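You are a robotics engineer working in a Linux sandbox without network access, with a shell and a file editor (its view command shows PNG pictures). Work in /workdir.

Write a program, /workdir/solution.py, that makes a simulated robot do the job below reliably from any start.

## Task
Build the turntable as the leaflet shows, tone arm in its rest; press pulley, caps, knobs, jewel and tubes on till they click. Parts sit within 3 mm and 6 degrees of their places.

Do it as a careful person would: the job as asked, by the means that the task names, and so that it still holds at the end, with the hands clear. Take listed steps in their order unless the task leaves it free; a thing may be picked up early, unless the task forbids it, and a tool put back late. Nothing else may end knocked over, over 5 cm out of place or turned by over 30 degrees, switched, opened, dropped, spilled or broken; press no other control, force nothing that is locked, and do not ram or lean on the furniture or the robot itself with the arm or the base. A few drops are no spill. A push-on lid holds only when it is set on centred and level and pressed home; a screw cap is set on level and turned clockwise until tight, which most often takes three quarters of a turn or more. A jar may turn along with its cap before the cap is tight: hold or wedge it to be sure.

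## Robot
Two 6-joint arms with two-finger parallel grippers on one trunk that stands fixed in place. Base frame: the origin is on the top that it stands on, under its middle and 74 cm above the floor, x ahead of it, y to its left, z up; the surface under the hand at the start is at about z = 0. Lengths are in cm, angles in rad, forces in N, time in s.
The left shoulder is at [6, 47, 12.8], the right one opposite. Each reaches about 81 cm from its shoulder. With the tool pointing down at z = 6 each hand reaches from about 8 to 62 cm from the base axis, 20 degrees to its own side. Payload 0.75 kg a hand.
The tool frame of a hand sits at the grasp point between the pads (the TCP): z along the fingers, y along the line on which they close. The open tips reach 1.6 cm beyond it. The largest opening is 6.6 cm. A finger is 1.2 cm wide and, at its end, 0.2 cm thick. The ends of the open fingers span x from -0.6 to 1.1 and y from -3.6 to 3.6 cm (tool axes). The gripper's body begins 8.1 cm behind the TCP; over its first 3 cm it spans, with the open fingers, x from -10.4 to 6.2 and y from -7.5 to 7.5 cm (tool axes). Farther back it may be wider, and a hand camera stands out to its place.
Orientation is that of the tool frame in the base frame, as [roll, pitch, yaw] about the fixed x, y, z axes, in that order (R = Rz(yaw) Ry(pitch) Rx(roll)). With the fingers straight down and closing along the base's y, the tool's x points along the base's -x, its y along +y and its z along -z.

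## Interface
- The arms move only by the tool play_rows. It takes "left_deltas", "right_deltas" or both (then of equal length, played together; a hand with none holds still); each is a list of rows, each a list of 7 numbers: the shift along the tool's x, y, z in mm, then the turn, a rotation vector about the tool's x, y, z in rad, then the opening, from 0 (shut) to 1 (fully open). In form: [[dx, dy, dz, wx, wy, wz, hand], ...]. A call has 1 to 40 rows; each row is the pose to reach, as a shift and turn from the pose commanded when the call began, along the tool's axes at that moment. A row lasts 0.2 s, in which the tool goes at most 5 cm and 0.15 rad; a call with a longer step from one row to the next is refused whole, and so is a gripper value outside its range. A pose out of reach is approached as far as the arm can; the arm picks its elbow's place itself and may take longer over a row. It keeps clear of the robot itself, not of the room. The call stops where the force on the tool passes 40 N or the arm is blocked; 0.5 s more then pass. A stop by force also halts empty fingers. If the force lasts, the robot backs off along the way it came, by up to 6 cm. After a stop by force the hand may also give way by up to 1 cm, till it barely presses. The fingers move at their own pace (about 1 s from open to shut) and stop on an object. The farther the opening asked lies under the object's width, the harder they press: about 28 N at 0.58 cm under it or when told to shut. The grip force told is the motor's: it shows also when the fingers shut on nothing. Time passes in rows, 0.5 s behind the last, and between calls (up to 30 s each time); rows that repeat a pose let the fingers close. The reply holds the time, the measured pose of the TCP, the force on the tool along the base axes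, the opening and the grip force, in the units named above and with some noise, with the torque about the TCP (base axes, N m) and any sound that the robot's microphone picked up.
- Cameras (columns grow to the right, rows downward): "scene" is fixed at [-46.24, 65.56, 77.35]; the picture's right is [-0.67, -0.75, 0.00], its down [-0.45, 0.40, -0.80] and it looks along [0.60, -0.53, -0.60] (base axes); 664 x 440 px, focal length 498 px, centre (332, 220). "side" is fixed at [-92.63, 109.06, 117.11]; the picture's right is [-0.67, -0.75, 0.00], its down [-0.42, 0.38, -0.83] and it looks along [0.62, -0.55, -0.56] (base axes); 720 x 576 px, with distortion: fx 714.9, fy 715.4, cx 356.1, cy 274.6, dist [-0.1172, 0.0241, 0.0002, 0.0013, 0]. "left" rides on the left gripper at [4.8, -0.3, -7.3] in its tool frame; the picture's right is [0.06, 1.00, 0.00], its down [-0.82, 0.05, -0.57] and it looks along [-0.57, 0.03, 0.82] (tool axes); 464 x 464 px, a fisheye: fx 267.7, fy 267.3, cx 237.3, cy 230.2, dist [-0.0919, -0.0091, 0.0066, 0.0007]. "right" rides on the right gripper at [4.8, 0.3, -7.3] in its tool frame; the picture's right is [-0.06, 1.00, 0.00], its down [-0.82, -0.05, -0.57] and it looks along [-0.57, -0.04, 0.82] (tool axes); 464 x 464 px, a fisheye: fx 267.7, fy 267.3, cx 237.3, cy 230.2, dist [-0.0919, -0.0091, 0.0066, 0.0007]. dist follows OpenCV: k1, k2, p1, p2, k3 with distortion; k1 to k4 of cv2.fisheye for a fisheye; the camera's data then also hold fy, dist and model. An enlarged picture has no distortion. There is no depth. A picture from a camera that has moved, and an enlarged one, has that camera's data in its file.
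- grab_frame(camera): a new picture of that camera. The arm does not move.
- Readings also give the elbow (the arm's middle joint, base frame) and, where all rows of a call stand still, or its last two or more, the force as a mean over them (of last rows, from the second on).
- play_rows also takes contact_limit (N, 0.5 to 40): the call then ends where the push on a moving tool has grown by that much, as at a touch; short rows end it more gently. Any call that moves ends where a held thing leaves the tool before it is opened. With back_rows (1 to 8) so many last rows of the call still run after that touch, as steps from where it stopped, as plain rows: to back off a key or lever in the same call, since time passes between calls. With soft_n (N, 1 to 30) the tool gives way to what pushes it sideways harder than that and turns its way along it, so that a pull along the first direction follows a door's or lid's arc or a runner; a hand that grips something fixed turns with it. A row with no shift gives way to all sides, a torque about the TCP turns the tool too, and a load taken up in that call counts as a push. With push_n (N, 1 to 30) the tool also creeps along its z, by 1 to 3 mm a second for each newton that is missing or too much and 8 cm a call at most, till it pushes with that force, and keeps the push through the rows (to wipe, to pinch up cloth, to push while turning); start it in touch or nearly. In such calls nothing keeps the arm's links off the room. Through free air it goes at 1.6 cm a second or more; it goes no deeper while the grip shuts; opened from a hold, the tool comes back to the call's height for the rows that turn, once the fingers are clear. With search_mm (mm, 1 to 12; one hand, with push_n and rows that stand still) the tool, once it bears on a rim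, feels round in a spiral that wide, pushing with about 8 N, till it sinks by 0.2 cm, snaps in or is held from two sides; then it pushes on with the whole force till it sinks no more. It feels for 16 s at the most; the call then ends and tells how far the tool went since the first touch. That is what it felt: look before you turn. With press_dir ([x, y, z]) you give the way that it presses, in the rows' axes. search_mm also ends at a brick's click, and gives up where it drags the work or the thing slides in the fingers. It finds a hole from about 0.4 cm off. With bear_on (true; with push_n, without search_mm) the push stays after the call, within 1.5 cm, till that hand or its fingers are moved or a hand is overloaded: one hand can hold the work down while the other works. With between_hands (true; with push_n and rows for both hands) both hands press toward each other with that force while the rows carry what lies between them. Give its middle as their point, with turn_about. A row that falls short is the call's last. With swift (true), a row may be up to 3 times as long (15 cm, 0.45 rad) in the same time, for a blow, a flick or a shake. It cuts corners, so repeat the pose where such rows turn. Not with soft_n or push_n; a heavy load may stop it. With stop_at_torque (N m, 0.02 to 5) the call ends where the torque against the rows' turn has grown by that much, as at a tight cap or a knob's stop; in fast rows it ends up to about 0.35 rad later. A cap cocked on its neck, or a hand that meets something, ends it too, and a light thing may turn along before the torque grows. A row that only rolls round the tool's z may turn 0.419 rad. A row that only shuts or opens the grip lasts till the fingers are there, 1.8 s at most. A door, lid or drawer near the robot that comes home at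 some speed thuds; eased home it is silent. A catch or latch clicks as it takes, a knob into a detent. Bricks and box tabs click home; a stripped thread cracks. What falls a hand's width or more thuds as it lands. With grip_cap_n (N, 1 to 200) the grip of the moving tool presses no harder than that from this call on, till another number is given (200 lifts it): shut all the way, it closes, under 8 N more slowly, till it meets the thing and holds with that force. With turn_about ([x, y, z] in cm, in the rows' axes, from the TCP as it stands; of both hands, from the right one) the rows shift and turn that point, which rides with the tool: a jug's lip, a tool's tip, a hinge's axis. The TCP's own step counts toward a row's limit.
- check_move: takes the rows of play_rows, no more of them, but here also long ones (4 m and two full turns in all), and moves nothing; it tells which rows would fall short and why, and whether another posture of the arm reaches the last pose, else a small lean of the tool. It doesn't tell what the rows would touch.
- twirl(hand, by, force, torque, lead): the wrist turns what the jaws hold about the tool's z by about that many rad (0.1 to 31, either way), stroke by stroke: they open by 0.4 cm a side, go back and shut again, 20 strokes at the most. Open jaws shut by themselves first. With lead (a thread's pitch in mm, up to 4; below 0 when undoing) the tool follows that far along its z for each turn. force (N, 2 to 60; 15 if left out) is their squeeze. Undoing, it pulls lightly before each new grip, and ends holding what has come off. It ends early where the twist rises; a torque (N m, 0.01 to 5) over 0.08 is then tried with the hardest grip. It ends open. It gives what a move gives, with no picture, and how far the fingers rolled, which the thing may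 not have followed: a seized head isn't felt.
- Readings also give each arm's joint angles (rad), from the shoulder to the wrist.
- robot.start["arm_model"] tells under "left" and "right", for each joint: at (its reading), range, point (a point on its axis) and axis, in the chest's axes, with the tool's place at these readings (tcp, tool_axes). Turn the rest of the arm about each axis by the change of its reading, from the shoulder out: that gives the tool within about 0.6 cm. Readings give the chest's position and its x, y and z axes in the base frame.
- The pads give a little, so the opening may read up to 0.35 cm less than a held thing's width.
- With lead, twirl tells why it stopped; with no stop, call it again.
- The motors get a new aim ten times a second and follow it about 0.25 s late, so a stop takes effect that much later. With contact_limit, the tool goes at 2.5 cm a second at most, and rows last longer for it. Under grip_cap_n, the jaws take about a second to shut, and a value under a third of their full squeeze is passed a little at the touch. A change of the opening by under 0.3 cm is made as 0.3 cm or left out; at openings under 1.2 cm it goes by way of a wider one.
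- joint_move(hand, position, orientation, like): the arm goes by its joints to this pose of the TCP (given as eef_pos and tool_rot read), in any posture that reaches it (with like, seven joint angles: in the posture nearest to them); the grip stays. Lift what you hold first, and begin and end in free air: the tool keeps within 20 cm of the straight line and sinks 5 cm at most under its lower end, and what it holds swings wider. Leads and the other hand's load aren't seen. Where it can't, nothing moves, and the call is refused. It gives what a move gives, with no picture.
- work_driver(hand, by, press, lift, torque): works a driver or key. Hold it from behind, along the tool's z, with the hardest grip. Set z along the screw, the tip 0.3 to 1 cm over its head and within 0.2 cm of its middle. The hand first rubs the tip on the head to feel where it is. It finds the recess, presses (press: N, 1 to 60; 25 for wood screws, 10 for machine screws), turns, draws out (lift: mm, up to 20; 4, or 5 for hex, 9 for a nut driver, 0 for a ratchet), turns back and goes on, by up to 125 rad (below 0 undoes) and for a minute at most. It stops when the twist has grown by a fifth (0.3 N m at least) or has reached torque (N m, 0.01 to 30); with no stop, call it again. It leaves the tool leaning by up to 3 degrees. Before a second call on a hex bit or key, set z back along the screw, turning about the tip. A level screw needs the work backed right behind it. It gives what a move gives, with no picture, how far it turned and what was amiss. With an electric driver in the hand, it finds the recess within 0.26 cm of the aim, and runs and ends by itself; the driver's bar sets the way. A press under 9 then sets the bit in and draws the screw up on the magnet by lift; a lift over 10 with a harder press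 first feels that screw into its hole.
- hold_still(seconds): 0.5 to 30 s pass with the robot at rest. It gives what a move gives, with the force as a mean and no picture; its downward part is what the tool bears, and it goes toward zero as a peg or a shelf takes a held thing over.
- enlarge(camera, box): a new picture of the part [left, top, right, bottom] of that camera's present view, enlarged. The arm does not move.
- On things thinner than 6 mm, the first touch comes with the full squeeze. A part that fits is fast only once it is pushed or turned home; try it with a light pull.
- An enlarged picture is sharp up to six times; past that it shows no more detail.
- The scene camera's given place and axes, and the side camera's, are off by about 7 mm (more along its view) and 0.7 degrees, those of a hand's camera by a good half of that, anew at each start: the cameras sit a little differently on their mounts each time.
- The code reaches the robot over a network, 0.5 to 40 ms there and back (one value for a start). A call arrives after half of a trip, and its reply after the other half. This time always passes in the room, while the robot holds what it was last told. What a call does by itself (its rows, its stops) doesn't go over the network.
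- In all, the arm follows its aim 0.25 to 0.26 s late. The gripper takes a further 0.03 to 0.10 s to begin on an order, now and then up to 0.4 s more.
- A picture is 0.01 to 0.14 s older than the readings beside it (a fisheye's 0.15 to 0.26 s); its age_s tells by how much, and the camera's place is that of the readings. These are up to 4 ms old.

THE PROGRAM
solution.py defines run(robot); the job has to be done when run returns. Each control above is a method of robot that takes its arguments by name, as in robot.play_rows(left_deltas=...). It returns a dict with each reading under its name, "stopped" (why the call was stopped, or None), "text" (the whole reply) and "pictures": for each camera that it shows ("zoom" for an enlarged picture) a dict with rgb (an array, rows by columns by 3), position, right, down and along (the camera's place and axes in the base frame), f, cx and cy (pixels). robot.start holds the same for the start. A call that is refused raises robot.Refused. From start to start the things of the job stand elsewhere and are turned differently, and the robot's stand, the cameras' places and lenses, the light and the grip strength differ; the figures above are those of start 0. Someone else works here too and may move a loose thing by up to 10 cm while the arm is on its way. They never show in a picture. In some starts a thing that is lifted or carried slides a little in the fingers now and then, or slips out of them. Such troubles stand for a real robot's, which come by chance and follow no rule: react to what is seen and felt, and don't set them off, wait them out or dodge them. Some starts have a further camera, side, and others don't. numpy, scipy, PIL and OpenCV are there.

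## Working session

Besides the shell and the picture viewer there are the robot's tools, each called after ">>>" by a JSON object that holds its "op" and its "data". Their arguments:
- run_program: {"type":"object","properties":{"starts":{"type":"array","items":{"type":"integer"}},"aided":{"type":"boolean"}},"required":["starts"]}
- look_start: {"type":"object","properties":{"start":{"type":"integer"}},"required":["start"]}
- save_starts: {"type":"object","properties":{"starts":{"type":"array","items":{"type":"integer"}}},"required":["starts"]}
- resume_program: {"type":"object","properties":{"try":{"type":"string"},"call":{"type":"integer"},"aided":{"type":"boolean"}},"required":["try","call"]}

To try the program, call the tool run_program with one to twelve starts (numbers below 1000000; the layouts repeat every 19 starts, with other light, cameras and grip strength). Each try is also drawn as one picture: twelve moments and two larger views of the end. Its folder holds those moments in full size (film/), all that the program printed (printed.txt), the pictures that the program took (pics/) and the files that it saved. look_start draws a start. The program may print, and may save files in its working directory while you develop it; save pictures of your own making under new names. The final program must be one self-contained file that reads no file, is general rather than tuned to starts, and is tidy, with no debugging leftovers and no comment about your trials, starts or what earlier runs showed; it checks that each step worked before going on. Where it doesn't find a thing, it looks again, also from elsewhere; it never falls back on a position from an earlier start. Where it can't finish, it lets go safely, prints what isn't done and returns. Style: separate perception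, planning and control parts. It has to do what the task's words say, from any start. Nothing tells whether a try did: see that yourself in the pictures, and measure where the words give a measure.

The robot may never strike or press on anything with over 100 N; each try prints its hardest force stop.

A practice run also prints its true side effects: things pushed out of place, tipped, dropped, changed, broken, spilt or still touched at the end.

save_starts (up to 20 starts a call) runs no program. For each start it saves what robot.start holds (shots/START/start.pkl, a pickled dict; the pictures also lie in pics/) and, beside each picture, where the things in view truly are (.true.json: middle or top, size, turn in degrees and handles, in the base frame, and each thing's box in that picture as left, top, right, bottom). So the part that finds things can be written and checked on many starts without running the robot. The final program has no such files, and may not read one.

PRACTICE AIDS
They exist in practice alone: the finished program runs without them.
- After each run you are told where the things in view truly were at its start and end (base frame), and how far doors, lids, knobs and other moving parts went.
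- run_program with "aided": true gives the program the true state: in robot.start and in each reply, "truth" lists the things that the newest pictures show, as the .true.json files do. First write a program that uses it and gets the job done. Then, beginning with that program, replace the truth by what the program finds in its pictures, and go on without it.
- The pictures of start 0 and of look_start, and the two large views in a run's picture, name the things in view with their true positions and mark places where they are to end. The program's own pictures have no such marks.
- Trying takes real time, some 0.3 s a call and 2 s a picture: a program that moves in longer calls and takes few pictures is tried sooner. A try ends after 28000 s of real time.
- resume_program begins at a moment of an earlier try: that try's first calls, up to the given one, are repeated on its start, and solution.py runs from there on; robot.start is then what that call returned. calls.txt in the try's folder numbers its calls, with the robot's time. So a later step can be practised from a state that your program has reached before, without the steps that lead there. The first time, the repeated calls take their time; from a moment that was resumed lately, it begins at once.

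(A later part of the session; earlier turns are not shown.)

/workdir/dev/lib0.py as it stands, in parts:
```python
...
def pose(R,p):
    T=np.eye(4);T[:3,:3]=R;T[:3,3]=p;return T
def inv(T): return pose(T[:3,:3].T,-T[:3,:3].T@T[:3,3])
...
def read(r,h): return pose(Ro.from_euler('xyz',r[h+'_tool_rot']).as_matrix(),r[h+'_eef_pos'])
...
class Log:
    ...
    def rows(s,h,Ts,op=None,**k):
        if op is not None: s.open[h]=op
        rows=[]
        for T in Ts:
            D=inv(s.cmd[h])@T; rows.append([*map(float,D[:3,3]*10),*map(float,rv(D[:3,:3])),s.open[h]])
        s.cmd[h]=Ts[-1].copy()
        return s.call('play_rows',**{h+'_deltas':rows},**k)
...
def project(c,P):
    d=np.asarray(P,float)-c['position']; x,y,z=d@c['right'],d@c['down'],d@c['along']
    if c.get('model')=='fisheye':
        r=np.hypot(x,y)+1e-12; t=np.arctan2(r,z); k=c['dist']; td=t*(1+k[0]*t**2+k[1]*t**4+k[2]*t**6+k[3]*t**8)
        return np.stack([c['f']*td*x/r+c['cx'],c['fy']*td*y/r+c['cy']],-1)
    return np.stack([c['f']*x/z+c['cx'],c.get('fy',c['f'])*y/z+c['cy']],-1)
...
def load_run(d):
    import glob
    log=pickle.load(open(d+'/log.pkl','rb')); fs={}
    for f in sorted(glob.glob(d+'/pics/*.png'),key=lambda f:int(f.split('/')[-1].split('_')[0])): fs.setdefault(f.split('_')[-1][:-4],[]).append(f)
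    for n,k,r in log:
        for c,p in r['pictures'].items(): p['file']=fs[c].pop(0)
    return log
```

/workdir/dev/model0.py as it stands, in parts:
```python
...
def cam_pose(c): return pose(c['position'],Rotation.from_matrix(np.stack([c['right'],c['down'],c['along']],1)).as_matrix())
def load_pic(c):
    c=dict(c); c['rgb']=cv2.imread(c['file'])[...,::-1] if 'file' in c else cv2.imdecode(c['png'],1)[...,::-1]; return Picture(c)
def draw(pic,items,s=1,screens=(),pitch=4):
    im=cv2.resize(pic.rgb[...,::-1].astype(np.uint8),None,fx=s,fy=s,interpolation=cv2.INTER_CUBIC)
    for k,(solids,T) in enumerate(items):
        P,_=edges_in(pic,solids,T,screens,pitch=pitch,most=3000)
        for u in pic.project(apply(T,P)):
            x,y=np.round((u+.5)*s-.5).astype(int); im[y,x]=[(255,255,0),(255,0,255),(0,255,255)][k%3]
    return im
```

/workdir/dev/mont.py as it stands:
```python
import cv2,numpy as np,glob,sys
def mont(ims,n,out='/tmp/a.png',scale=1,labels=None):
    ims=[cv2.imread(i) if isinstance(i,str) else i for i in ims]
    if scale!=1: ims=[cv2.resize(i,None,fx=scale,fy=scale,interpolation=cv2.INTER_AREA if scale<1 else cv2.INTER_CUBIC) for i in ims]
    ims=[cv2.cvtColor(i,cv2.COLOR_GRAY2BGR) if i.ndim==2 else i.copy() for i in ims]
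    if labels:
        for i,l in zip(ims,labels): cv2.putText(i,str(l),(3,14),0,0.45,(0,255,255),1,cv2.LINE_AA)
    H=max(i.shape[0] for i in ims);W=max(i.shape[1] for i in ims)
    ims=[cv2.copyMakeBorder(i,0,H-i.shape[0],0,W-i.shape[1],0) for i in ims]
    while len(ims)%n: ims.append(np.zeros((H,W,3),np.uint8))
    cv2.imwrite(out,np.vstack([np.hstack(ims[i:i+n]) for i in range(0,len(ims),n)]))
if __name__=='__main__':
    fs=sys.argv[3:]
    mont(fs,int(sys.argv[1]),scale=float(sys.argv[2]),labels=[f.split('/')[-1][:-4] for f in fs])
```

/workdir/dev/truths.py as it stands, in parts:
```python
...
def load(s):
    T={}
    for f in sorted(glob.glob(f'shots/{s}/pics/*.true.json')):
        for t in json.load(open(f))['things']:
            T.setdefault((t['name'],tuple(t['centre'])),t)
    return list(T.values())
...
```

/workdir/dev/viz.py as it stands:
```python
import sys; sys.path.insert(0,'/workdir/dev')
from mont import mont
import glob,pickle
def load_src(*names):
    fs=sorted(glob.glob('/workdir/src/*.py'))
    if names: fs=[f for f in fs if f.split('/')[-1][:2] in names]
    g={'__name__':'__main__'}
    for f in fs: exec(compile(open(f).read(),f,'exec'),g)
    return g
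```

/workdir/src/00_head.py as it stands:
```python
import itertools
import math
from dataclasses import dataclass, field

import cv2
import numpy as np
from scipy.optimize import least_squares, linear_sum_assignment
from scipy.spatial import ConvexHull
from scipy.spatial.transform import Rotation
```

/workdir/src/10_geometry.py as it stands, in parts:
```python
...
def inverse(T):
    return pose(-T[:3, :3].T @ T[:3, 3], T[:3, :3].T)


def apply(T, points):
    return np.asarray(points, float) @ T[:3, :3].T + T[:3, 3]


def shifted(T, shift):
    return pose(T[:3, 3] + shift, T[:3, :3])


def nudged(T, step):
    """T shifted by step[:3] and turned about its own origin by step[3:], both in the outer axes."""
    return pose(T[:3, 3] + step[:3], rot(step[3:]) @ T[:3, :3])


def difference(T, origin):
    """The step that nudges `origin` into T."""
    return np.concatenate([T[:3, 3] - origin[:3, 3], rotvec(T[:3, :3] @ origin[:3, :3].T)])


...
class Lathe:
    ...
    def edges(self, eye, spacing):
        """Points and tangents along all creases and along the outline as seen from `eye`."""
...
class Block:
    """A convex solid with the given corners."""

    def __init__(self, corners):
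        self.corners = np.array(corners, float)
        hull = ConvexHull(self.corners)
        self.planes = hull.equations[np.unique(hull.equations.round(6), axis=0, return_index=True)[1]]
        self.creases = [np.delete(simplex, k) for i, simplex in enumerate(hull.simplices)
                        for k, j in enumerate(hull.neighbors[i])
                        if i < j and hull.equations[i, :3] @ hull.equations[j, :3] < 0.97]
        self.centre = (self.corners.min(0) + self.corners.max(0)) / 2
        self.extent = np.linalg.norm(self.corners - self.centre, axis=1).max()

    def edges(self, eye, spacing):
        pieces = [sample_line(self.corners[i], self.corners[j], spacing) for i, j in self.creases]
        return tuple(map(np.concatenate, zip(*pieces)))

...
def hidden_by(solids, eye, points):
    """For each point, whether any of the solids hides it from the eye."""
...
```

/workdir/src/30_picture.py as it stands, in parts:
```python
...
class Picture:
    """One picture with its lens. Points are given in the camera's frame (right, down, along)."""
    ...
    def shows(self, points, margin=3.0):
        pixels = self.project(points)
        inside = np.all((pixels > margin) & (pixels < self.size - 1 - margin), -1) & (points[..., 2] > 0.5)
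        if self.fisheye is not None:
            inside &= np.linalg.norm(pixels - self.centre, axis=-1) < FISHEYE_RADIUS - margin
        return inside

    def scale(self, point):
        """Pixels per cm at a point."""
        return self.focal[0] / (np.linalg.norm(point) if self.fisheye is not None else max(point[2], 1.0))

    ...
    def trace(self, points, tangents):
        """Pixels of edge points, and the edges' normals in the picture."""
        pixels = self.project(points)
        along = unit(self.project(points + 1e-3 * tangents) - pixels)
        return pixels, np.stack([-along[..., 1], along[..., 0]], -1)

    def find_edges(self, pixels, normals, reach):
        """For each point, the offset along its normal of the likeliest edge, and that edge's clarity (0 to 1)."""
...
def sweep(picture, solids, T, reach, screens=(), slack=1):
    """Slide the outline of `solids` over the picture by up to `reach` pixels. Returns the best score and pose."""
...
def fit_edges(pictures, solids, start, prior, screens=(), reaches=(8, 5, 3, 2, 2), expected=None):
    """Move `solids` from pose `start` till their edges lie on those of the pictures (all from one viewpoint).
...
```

View /tmp/a.png

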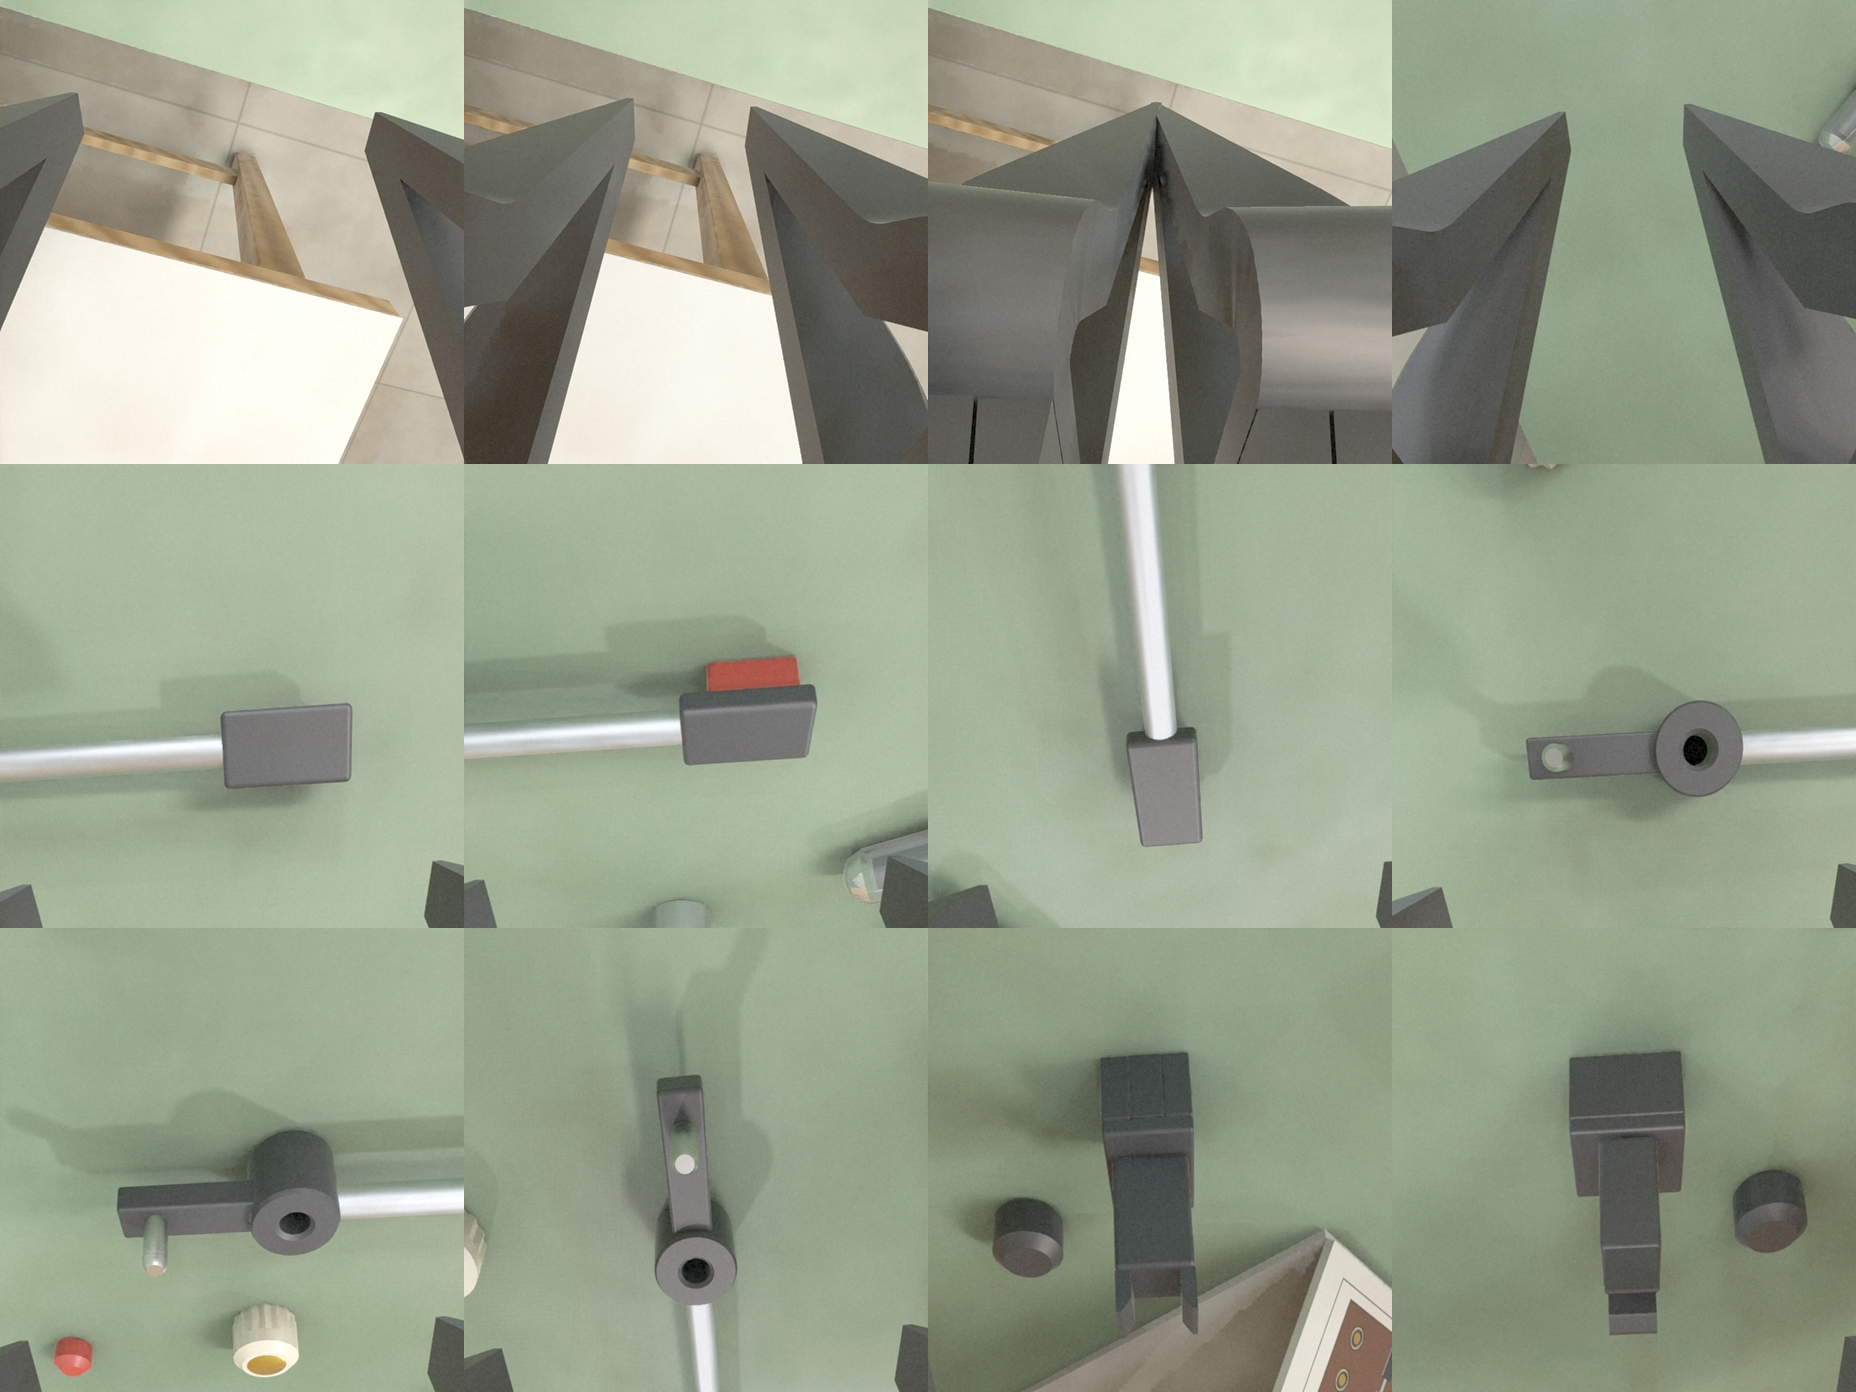

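```bash
cd /workdir; cat > dev/ba.py <<'E'
exec(open('/workdir/dev/viz.py').read()); globals().update(load_src()); exec(open('/workdir/dev/model0.py').read())
import lib0
np.set_printoptions(precision=3,suppress=True,linewidth=200)
def bundle(make,p,views,poses,priors,free=None,reaches=(6,4,3,2,2),psig=0.1,verbose=True):
    """views: dict(pic,key,arg,screens,pre). model in camera = pre@poses[key]"""
    p=dict(p); p0=dict(p); free=list(p) if free is None else free; keys=list(poses); n=len(free); N=n+6*len(keys); poses=dict(poses); start=dict(poses)
    for reach in reaches:
        H=np.zeros((N,N)); g=np.zeros(N); rows=[]; cache={}
        def models(arg):
            if arg not in cache: cache[arg]=[make(p,arg)]+[make({**p,k:p[k]+1e-5},arg) for k in free]
            return cache[arg]
        for v in views:
            pic=v['pic']; pre=v.get('pre',np.eye(4)); T=pre@poses[v['key']]; eye=inverse(T)[:3,3]; M=models(v.get('arg')); S=M[0]
            near=min((apply(T,s.centre) for s in S),key=np.linalg.norm); sp=max(3.0137/pic.scale(near),0.0203)
            E=[s.edges(eye,sp) for s in S]; P,Tn=map(np.concatenate,zip(*E)); m=pic.shows(apply(T,P)); m[m]=~hidden_by(S,eye,P[m])
            for o,at in v.get('screens',()): m[m]=~hidden_by(o,inverse(at)[:3,3],apply(inverse(at)@T,P[m]))
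            if 'keep' in v: m&=v['keep'](P)
            if m.sum()<8: continue
            u,nr=pic.trace(apply(T,P[m]),Tn[m]@T[:3,:3].T); off,cl=pic.find_edges(u,nr,reach)
            J=np.zeros((m.sum(),n+6))
            for i in range(n):
                Q=[]
                for s,s0,e in zip(M[i+1],S,E):
                    same=np.array_equal(s.corners,s0.corners) if isinstance(s,Block) else (np.array_equal(s.profile,s0.profile) and s.rings==s0.rings and np.array_equal(s.at,s0.at))
                    if isinstance(s,Block): s.creases=s0.creases
                    q=e[0] if same else s.edges(eye,sp)[0]; Q.append(q if len(q)==len(e[0]) else e[0])
                J[:,i]=((pic.project(apply(T,np.concatenate(Q)[m]))-u)*nr).sum(1)/1e-5
            for i,st in enumerate(np.eye(6)*1e-5): J[:,n+i]=((pic.project(apply(pre@nudged(poses[v['key']],st),P[m]))-u)*nr).sum(1)/1e-5
            k=keys.index(v['key']); rows.append((np.r_[np.arange(n),n+6*k+np.arange(6)],J,off,cl)); v['res']=(off,cl)
        x=np.zeros(N)
        for w in (.6,.4,.3):
            H[:]=0; g[:]=0
            for idx,J,off,cl in rows:
                wt=cl**2/(1+((J@x[idx]-off)/(w*reach))**2)**2/(0.75*reach)**2; H[np.ix_(idx,idx)]+=J.T@(wt[:,None]*J); g[idx]+=J.T@(wt*off)
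            for i,k in enumerate(free): H[i,i]+=1/psig**2; g[i]+=(p0[k]-p[k])/psig**2
            for i,k in enumerate(keys): s=slice(n+6*i,n+6*i+6); H[s,s]+=priors[k]; g[s]+=priors[k]@difference(start[k],poses[k])
            x=np.linalg.solve(H,g)
        for i,k in enumerate(free): p[k]+=x[i]
        for i,k in enumerate(keys): poses[k]=nudged(poses[k],x[n+6*i:n+6*i+6])
    sd=np.sqrt(np.diag(np.linalg.inv(H)))
    if verbose: print(' '.join('%s=%.3f(%.0f)'%(k,p[k],sd[i]*1000) for i,k in enumerate(free)))
    return p,poses
def info(t,r): return np.diag([1/t**2]*3+[1/np.radians(r)**2]*3)
TC0={'left':pose([4.79,-0.31,-7.33],Rotation.from_matrix([[0.06,-0.8168,-0.5738],[0.9982,0.049,0.0347],[0,-0.5748,0.8183]]).as_matrix()),'right':pose([4.79,0.31,-7.33],Rotation.from_matrix([[-0.06,-0.8168,-0.5738],[0.9982,-0.049,-0.0347],[0,-0.5748,0.8183]]).as_matrix())}
E
cat > /tmp/f.py <<'E'
exec(open('/workdir/dev/ba.py').read())
FP=dict(hw=0.6,t=0.15,y0=0.0,xa=-2.0,xb=2.0,yia=0.25,yib=0.25,yo=1.8)
def fing(p,op):
    xc=0.3
    C=np.array([(xc-p['hw'],p['y0'],1.6),(xc+p['hw'],p['y0'],1.6),(xc-p['hw'],p['y0']+p['t'],1.6),(xc+p['hw'],p['y0']+p['t'],1.6),(p['xa'],p['yia'],-2),(p['xb'],p['yia'],-2),(p['xa'],p['yo'],-2),(p['xb'],p['yo'],-2)])
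    return [Block((C+[0,op/2,0])*[1,s,1]) for s in (1,-1)]
log=lib0.load_run('runs/008_start1'); views=[]
for n,k,r in log:
    if 'time_s' in r: last=r
    if 18<=r.get('n',0)<=48 and n=='enlarge':
        h=k['camera']; views.append(dict(pic=load_pic(r['pictures']['zoom']),key=h,arg=last[h+'_opening'],keep=lambda P:P[:,2]>-1.9))
poses={h:inverse(TC0[h]) for h in TC0}
for h in poses:
    v=[v for v in views if v['key']==h][1]; poses[h]=shifted(poses[h],sweep(v['pic'],fing(FP,v['arg']),poses[h],40,slack=2)[1][:3,3]-poses[h][:3,3])
p,poses=bundle(fing,FP,views,poses,{h:info(.4,.4) for h in poses},reaches=(20,14,10,6,4,3,2,2),psig=.5)
for h in poses: print(h,difference(inverse(poses[h]),TC0[h]))
mont([draw(v['pic'],[(fing(p,v['arg']),poses[v['key']])],1.3,pitch=3) for v in (views[0],views[3],views[6])],3)
E
python3 /tmp/f.py
```

```text
hw=0.519(4) t=-0.002(3) y0=-0.011(3) xa=-1.519(30) xb=1.982(22) yia=0.355(7) yib=0.250(500) yo=0.621(18)
left [-0.166  0.125 -0.124 -0.003 -0.001 -0.007]
right [-0.087 -0.022 -0.128  0.003  0.002  0.002]
```

View /tmp/a.png

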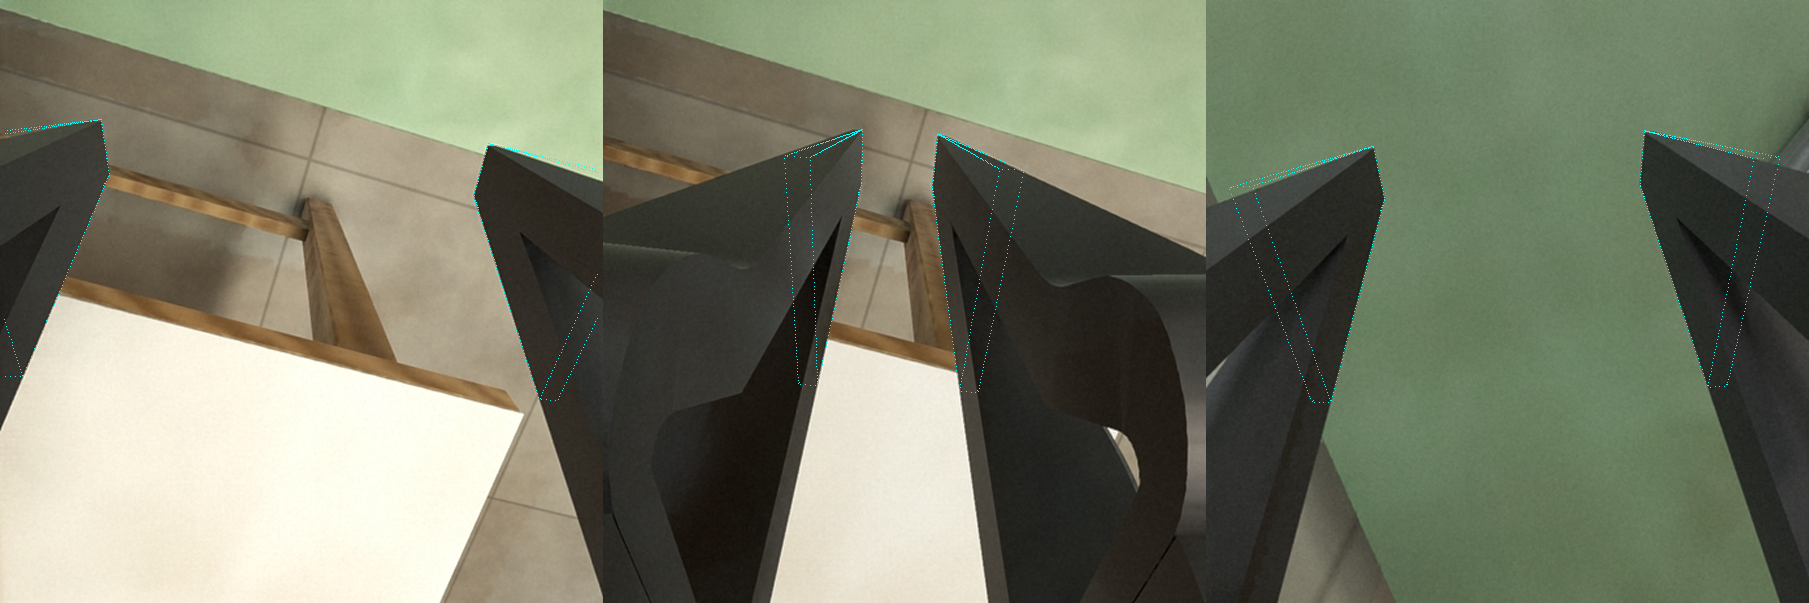

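```bash
cd /workdir; python3 - <<'E'
s=open('src/10_geometry.py').read()
s=s.replace('''    """A convex solid with the given corners."""

    def __init__(self, corners):''','''    """A convex solid with the given corners. `creases`, if given, pairs the corners of the edges that show."""

    def __init__(self, corners, creases=None):''')
s=s.replace('''        self.creases = [np.delete(simplex, k) for i, simplex in enumerate(hull.simplices)
                        for k, j in enumerate(hull.neighbors[i])
                        if i < j and hull.equations[i, :3] @ hull.equations[j, :3] < 0.97]''','''        self.creases = creases or [np.delete(simplex, k) for i, simplex in enumerate(hull.simplices)
                                   for k, j in enumerate(hull.neighbors[i])
                                   if i < j and hull.equations[i, :3] @ hull.equations[j, :3] < 0.97]''')
open('src/10_geometry.py','w').write(s)
s=open('/tmp/f.py').read()
s=s.replace("[1,s,1])","[1,s,1],[(0,1),(0,4),(3,7)])").replace("hw=0.6,t=0.15,y0=0.0,xa=-2.0,xb=2.0,yia=0.25,yib=0.25,yo=1.8","hw=0.52,t=0.1,y0=0.0,xa=-1.52,xb=1.75,yia=0.35,yo=1.5")
s=s.replace("p,poses=bundle(","poses={h:inverse(shifted(TC0[h],d)) for h,d in (('left',[-.166,.125,-.124]),('right',[-.087,-.022,-.128]))}\np,poses=bundle(").replace("20,14,10,","10,8,")
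s+='''
print(poses)
FPOSE=poses
res=[]
for s in range(19):
    d=pickle.load(open(f'shots/{s}/start.pkl','rb'))
    for h in TC0:
        pic=Picture(d['pictures'][h]); S=fing(p,d[h+'_opening']); TC=inverse(lib0.read(d,h))@cam_pose(d['pictures'][h]); T=inverse(TC)
        T=shifted(T,sweep(pic,S,T,20,slack=2)[1][:3,3]-T[:3,3]); f=fit_edges([pic],S,T,info(.4,.3),reaches=(10,8,5,3,2,2),expected=inverse(TC))
        res.append(np.r_[difference(inverse(f.pose),TC),f.support,difference(TC,TC0[h])[:3]])
res=np.array(res); print(res[:8]); print(res.mean(0),res.std(0))
'''
open('/tmp/f.py','w').write(s)
E
python3 /tmp/f.py | grep -v '^ *\[\|^{' ; python3 /tmp/f.py | tail -9
```

```text
hw=0.518(9) t=0.034(41) y0=-0.013(4) xa=-1.526(33) xb=1.587(29) yia=0.355(7) yo=1.514(44)
left [-0.17   0.106 -0.121 -0.003 -0.002 -0.009]
right [-0.089 -0.005 -0.122  0.003  0.002  0.004]
[[-0.112  0.132 -0.181  0.002 -0.    -0.004  0.687 -0.019  0.002 -0.   ]
 [ 0.081  0.148 -0.217  0.001 -0.001 -0.003  0.722 -0.023 -0.021 -0.039]
 [-0.17   0.203 -0.105  0.001  0.    -0.002  0.699 -0.01  -0.006  0.017]
 [-0.057 -0.029 -0.086  0.    -0.     0.001  0.766 -0.023 -0.016  0.003]
 [ 0.502 -0.1    0.207 -0.001 -0.001  0.001  0.429 -0.117  0.002  0.146]
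 [ 0.398  0.414 -0.703  0.002 -0.001 -0.002  0.851  0.004 -0.036 -0.031]
 [-0.096  0.101  0.11  -0.001 -0.    -0.001  0.599  0.    -0.005 -0.001]
 [-0.223  0.157  0.59  -0.001 -0.     0.003  0.734 -0.038 -0.002 -0.009]]
[-0.056  0.085  0.032 -0.001 -0.001  0.001  0.711 -0.011 -0.016 -0.009] [0.293 0.222 0.355 0.002 0.001 0.003 0.085 0.023 0.018 0.033]
```

View /tmp/a.png

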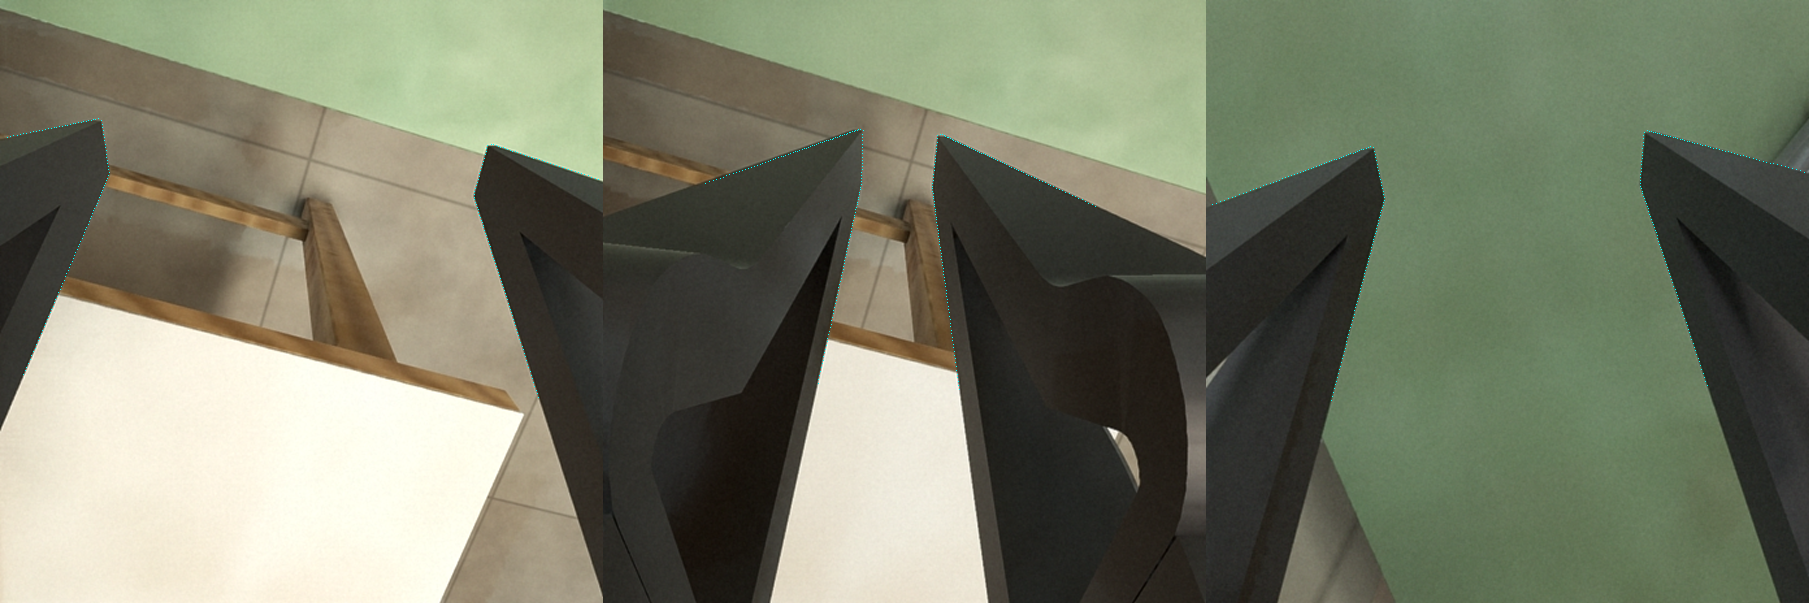

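```bash
cd /workdir; cat > src/20_hand.py <<'E'
# =============================================================================
# The hand's shape, in the tool frame
# =============================================================================

TIP_X, TIP_Z = 0.33, 1.6      # middle of the fingertips' ends
FULL_OPENING = 6.6

# Sections through one shut finger, from the tip back: (z, least x, most x, inner y, outer y).
FINGER_SECTIONS = [(TIP_Z, -0.19, 0.85, -0.01, 0.04), (-2.0, -1.5, 1.62, 0.355, 1.51),
                   (-4.8, -3.2, 3.5, 0.6, 2.8), (-7.3, -2.8, 3.0, 0.5, 2.8)]

HAND_BODY = [box((-3.4, 3.6), (-7.7, 7.7), (-9.9, -7.35)),       # rail
             box((-11.2, -3.0), (-2.5, 2.5), (-14.0, -9.0)),     # bracket
             box((-3.2, 3.2), (-3.5, 3.5), (-22.0, -9.9)),       # wrist
             box((3.0, 6.4), (-1.4, 1.4), (-9.6, -7.0))]         # camera


@functools.lru_cache(maxsize=64)
def fingers(opening):
    """The solids of both fingers; the first two are the tips, with the edges that the hand's camera sees."""
    solids = []
    for pair in zip(FINGER_SECTIONS, FINGER_SECTIONS[1:]):
        corners = np.array([(x, y + opening / 2, z) for z, x0, x1, y0, y1 in pair for y in (y0, y1) for x in (x0, x1)])
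        solids += [Block(corners * [1, side, 1], [(0, 1), (0, 4), (3, 7)]) for side in (1, -1)]
    return solids


E
sed -i 's/^import itertools/import functools\nimport itertools/' src/00_head.py
python3 - <<'E'
import glob,sys
sys.path.insert(0,'dev')
from mont import mont
import cv2,numpy as np
z=sorted(glob.glob('runs/008_start1/pics/*zoom.png'))
g=lambda f:(255*(cv2.imread(f)/255)**0.8).astype('u1')
mont([g(z[i]) for i in (22,24,26,28,30,31,33,35,36,39,41,42)],4)
E
```

```text
(no output)
```

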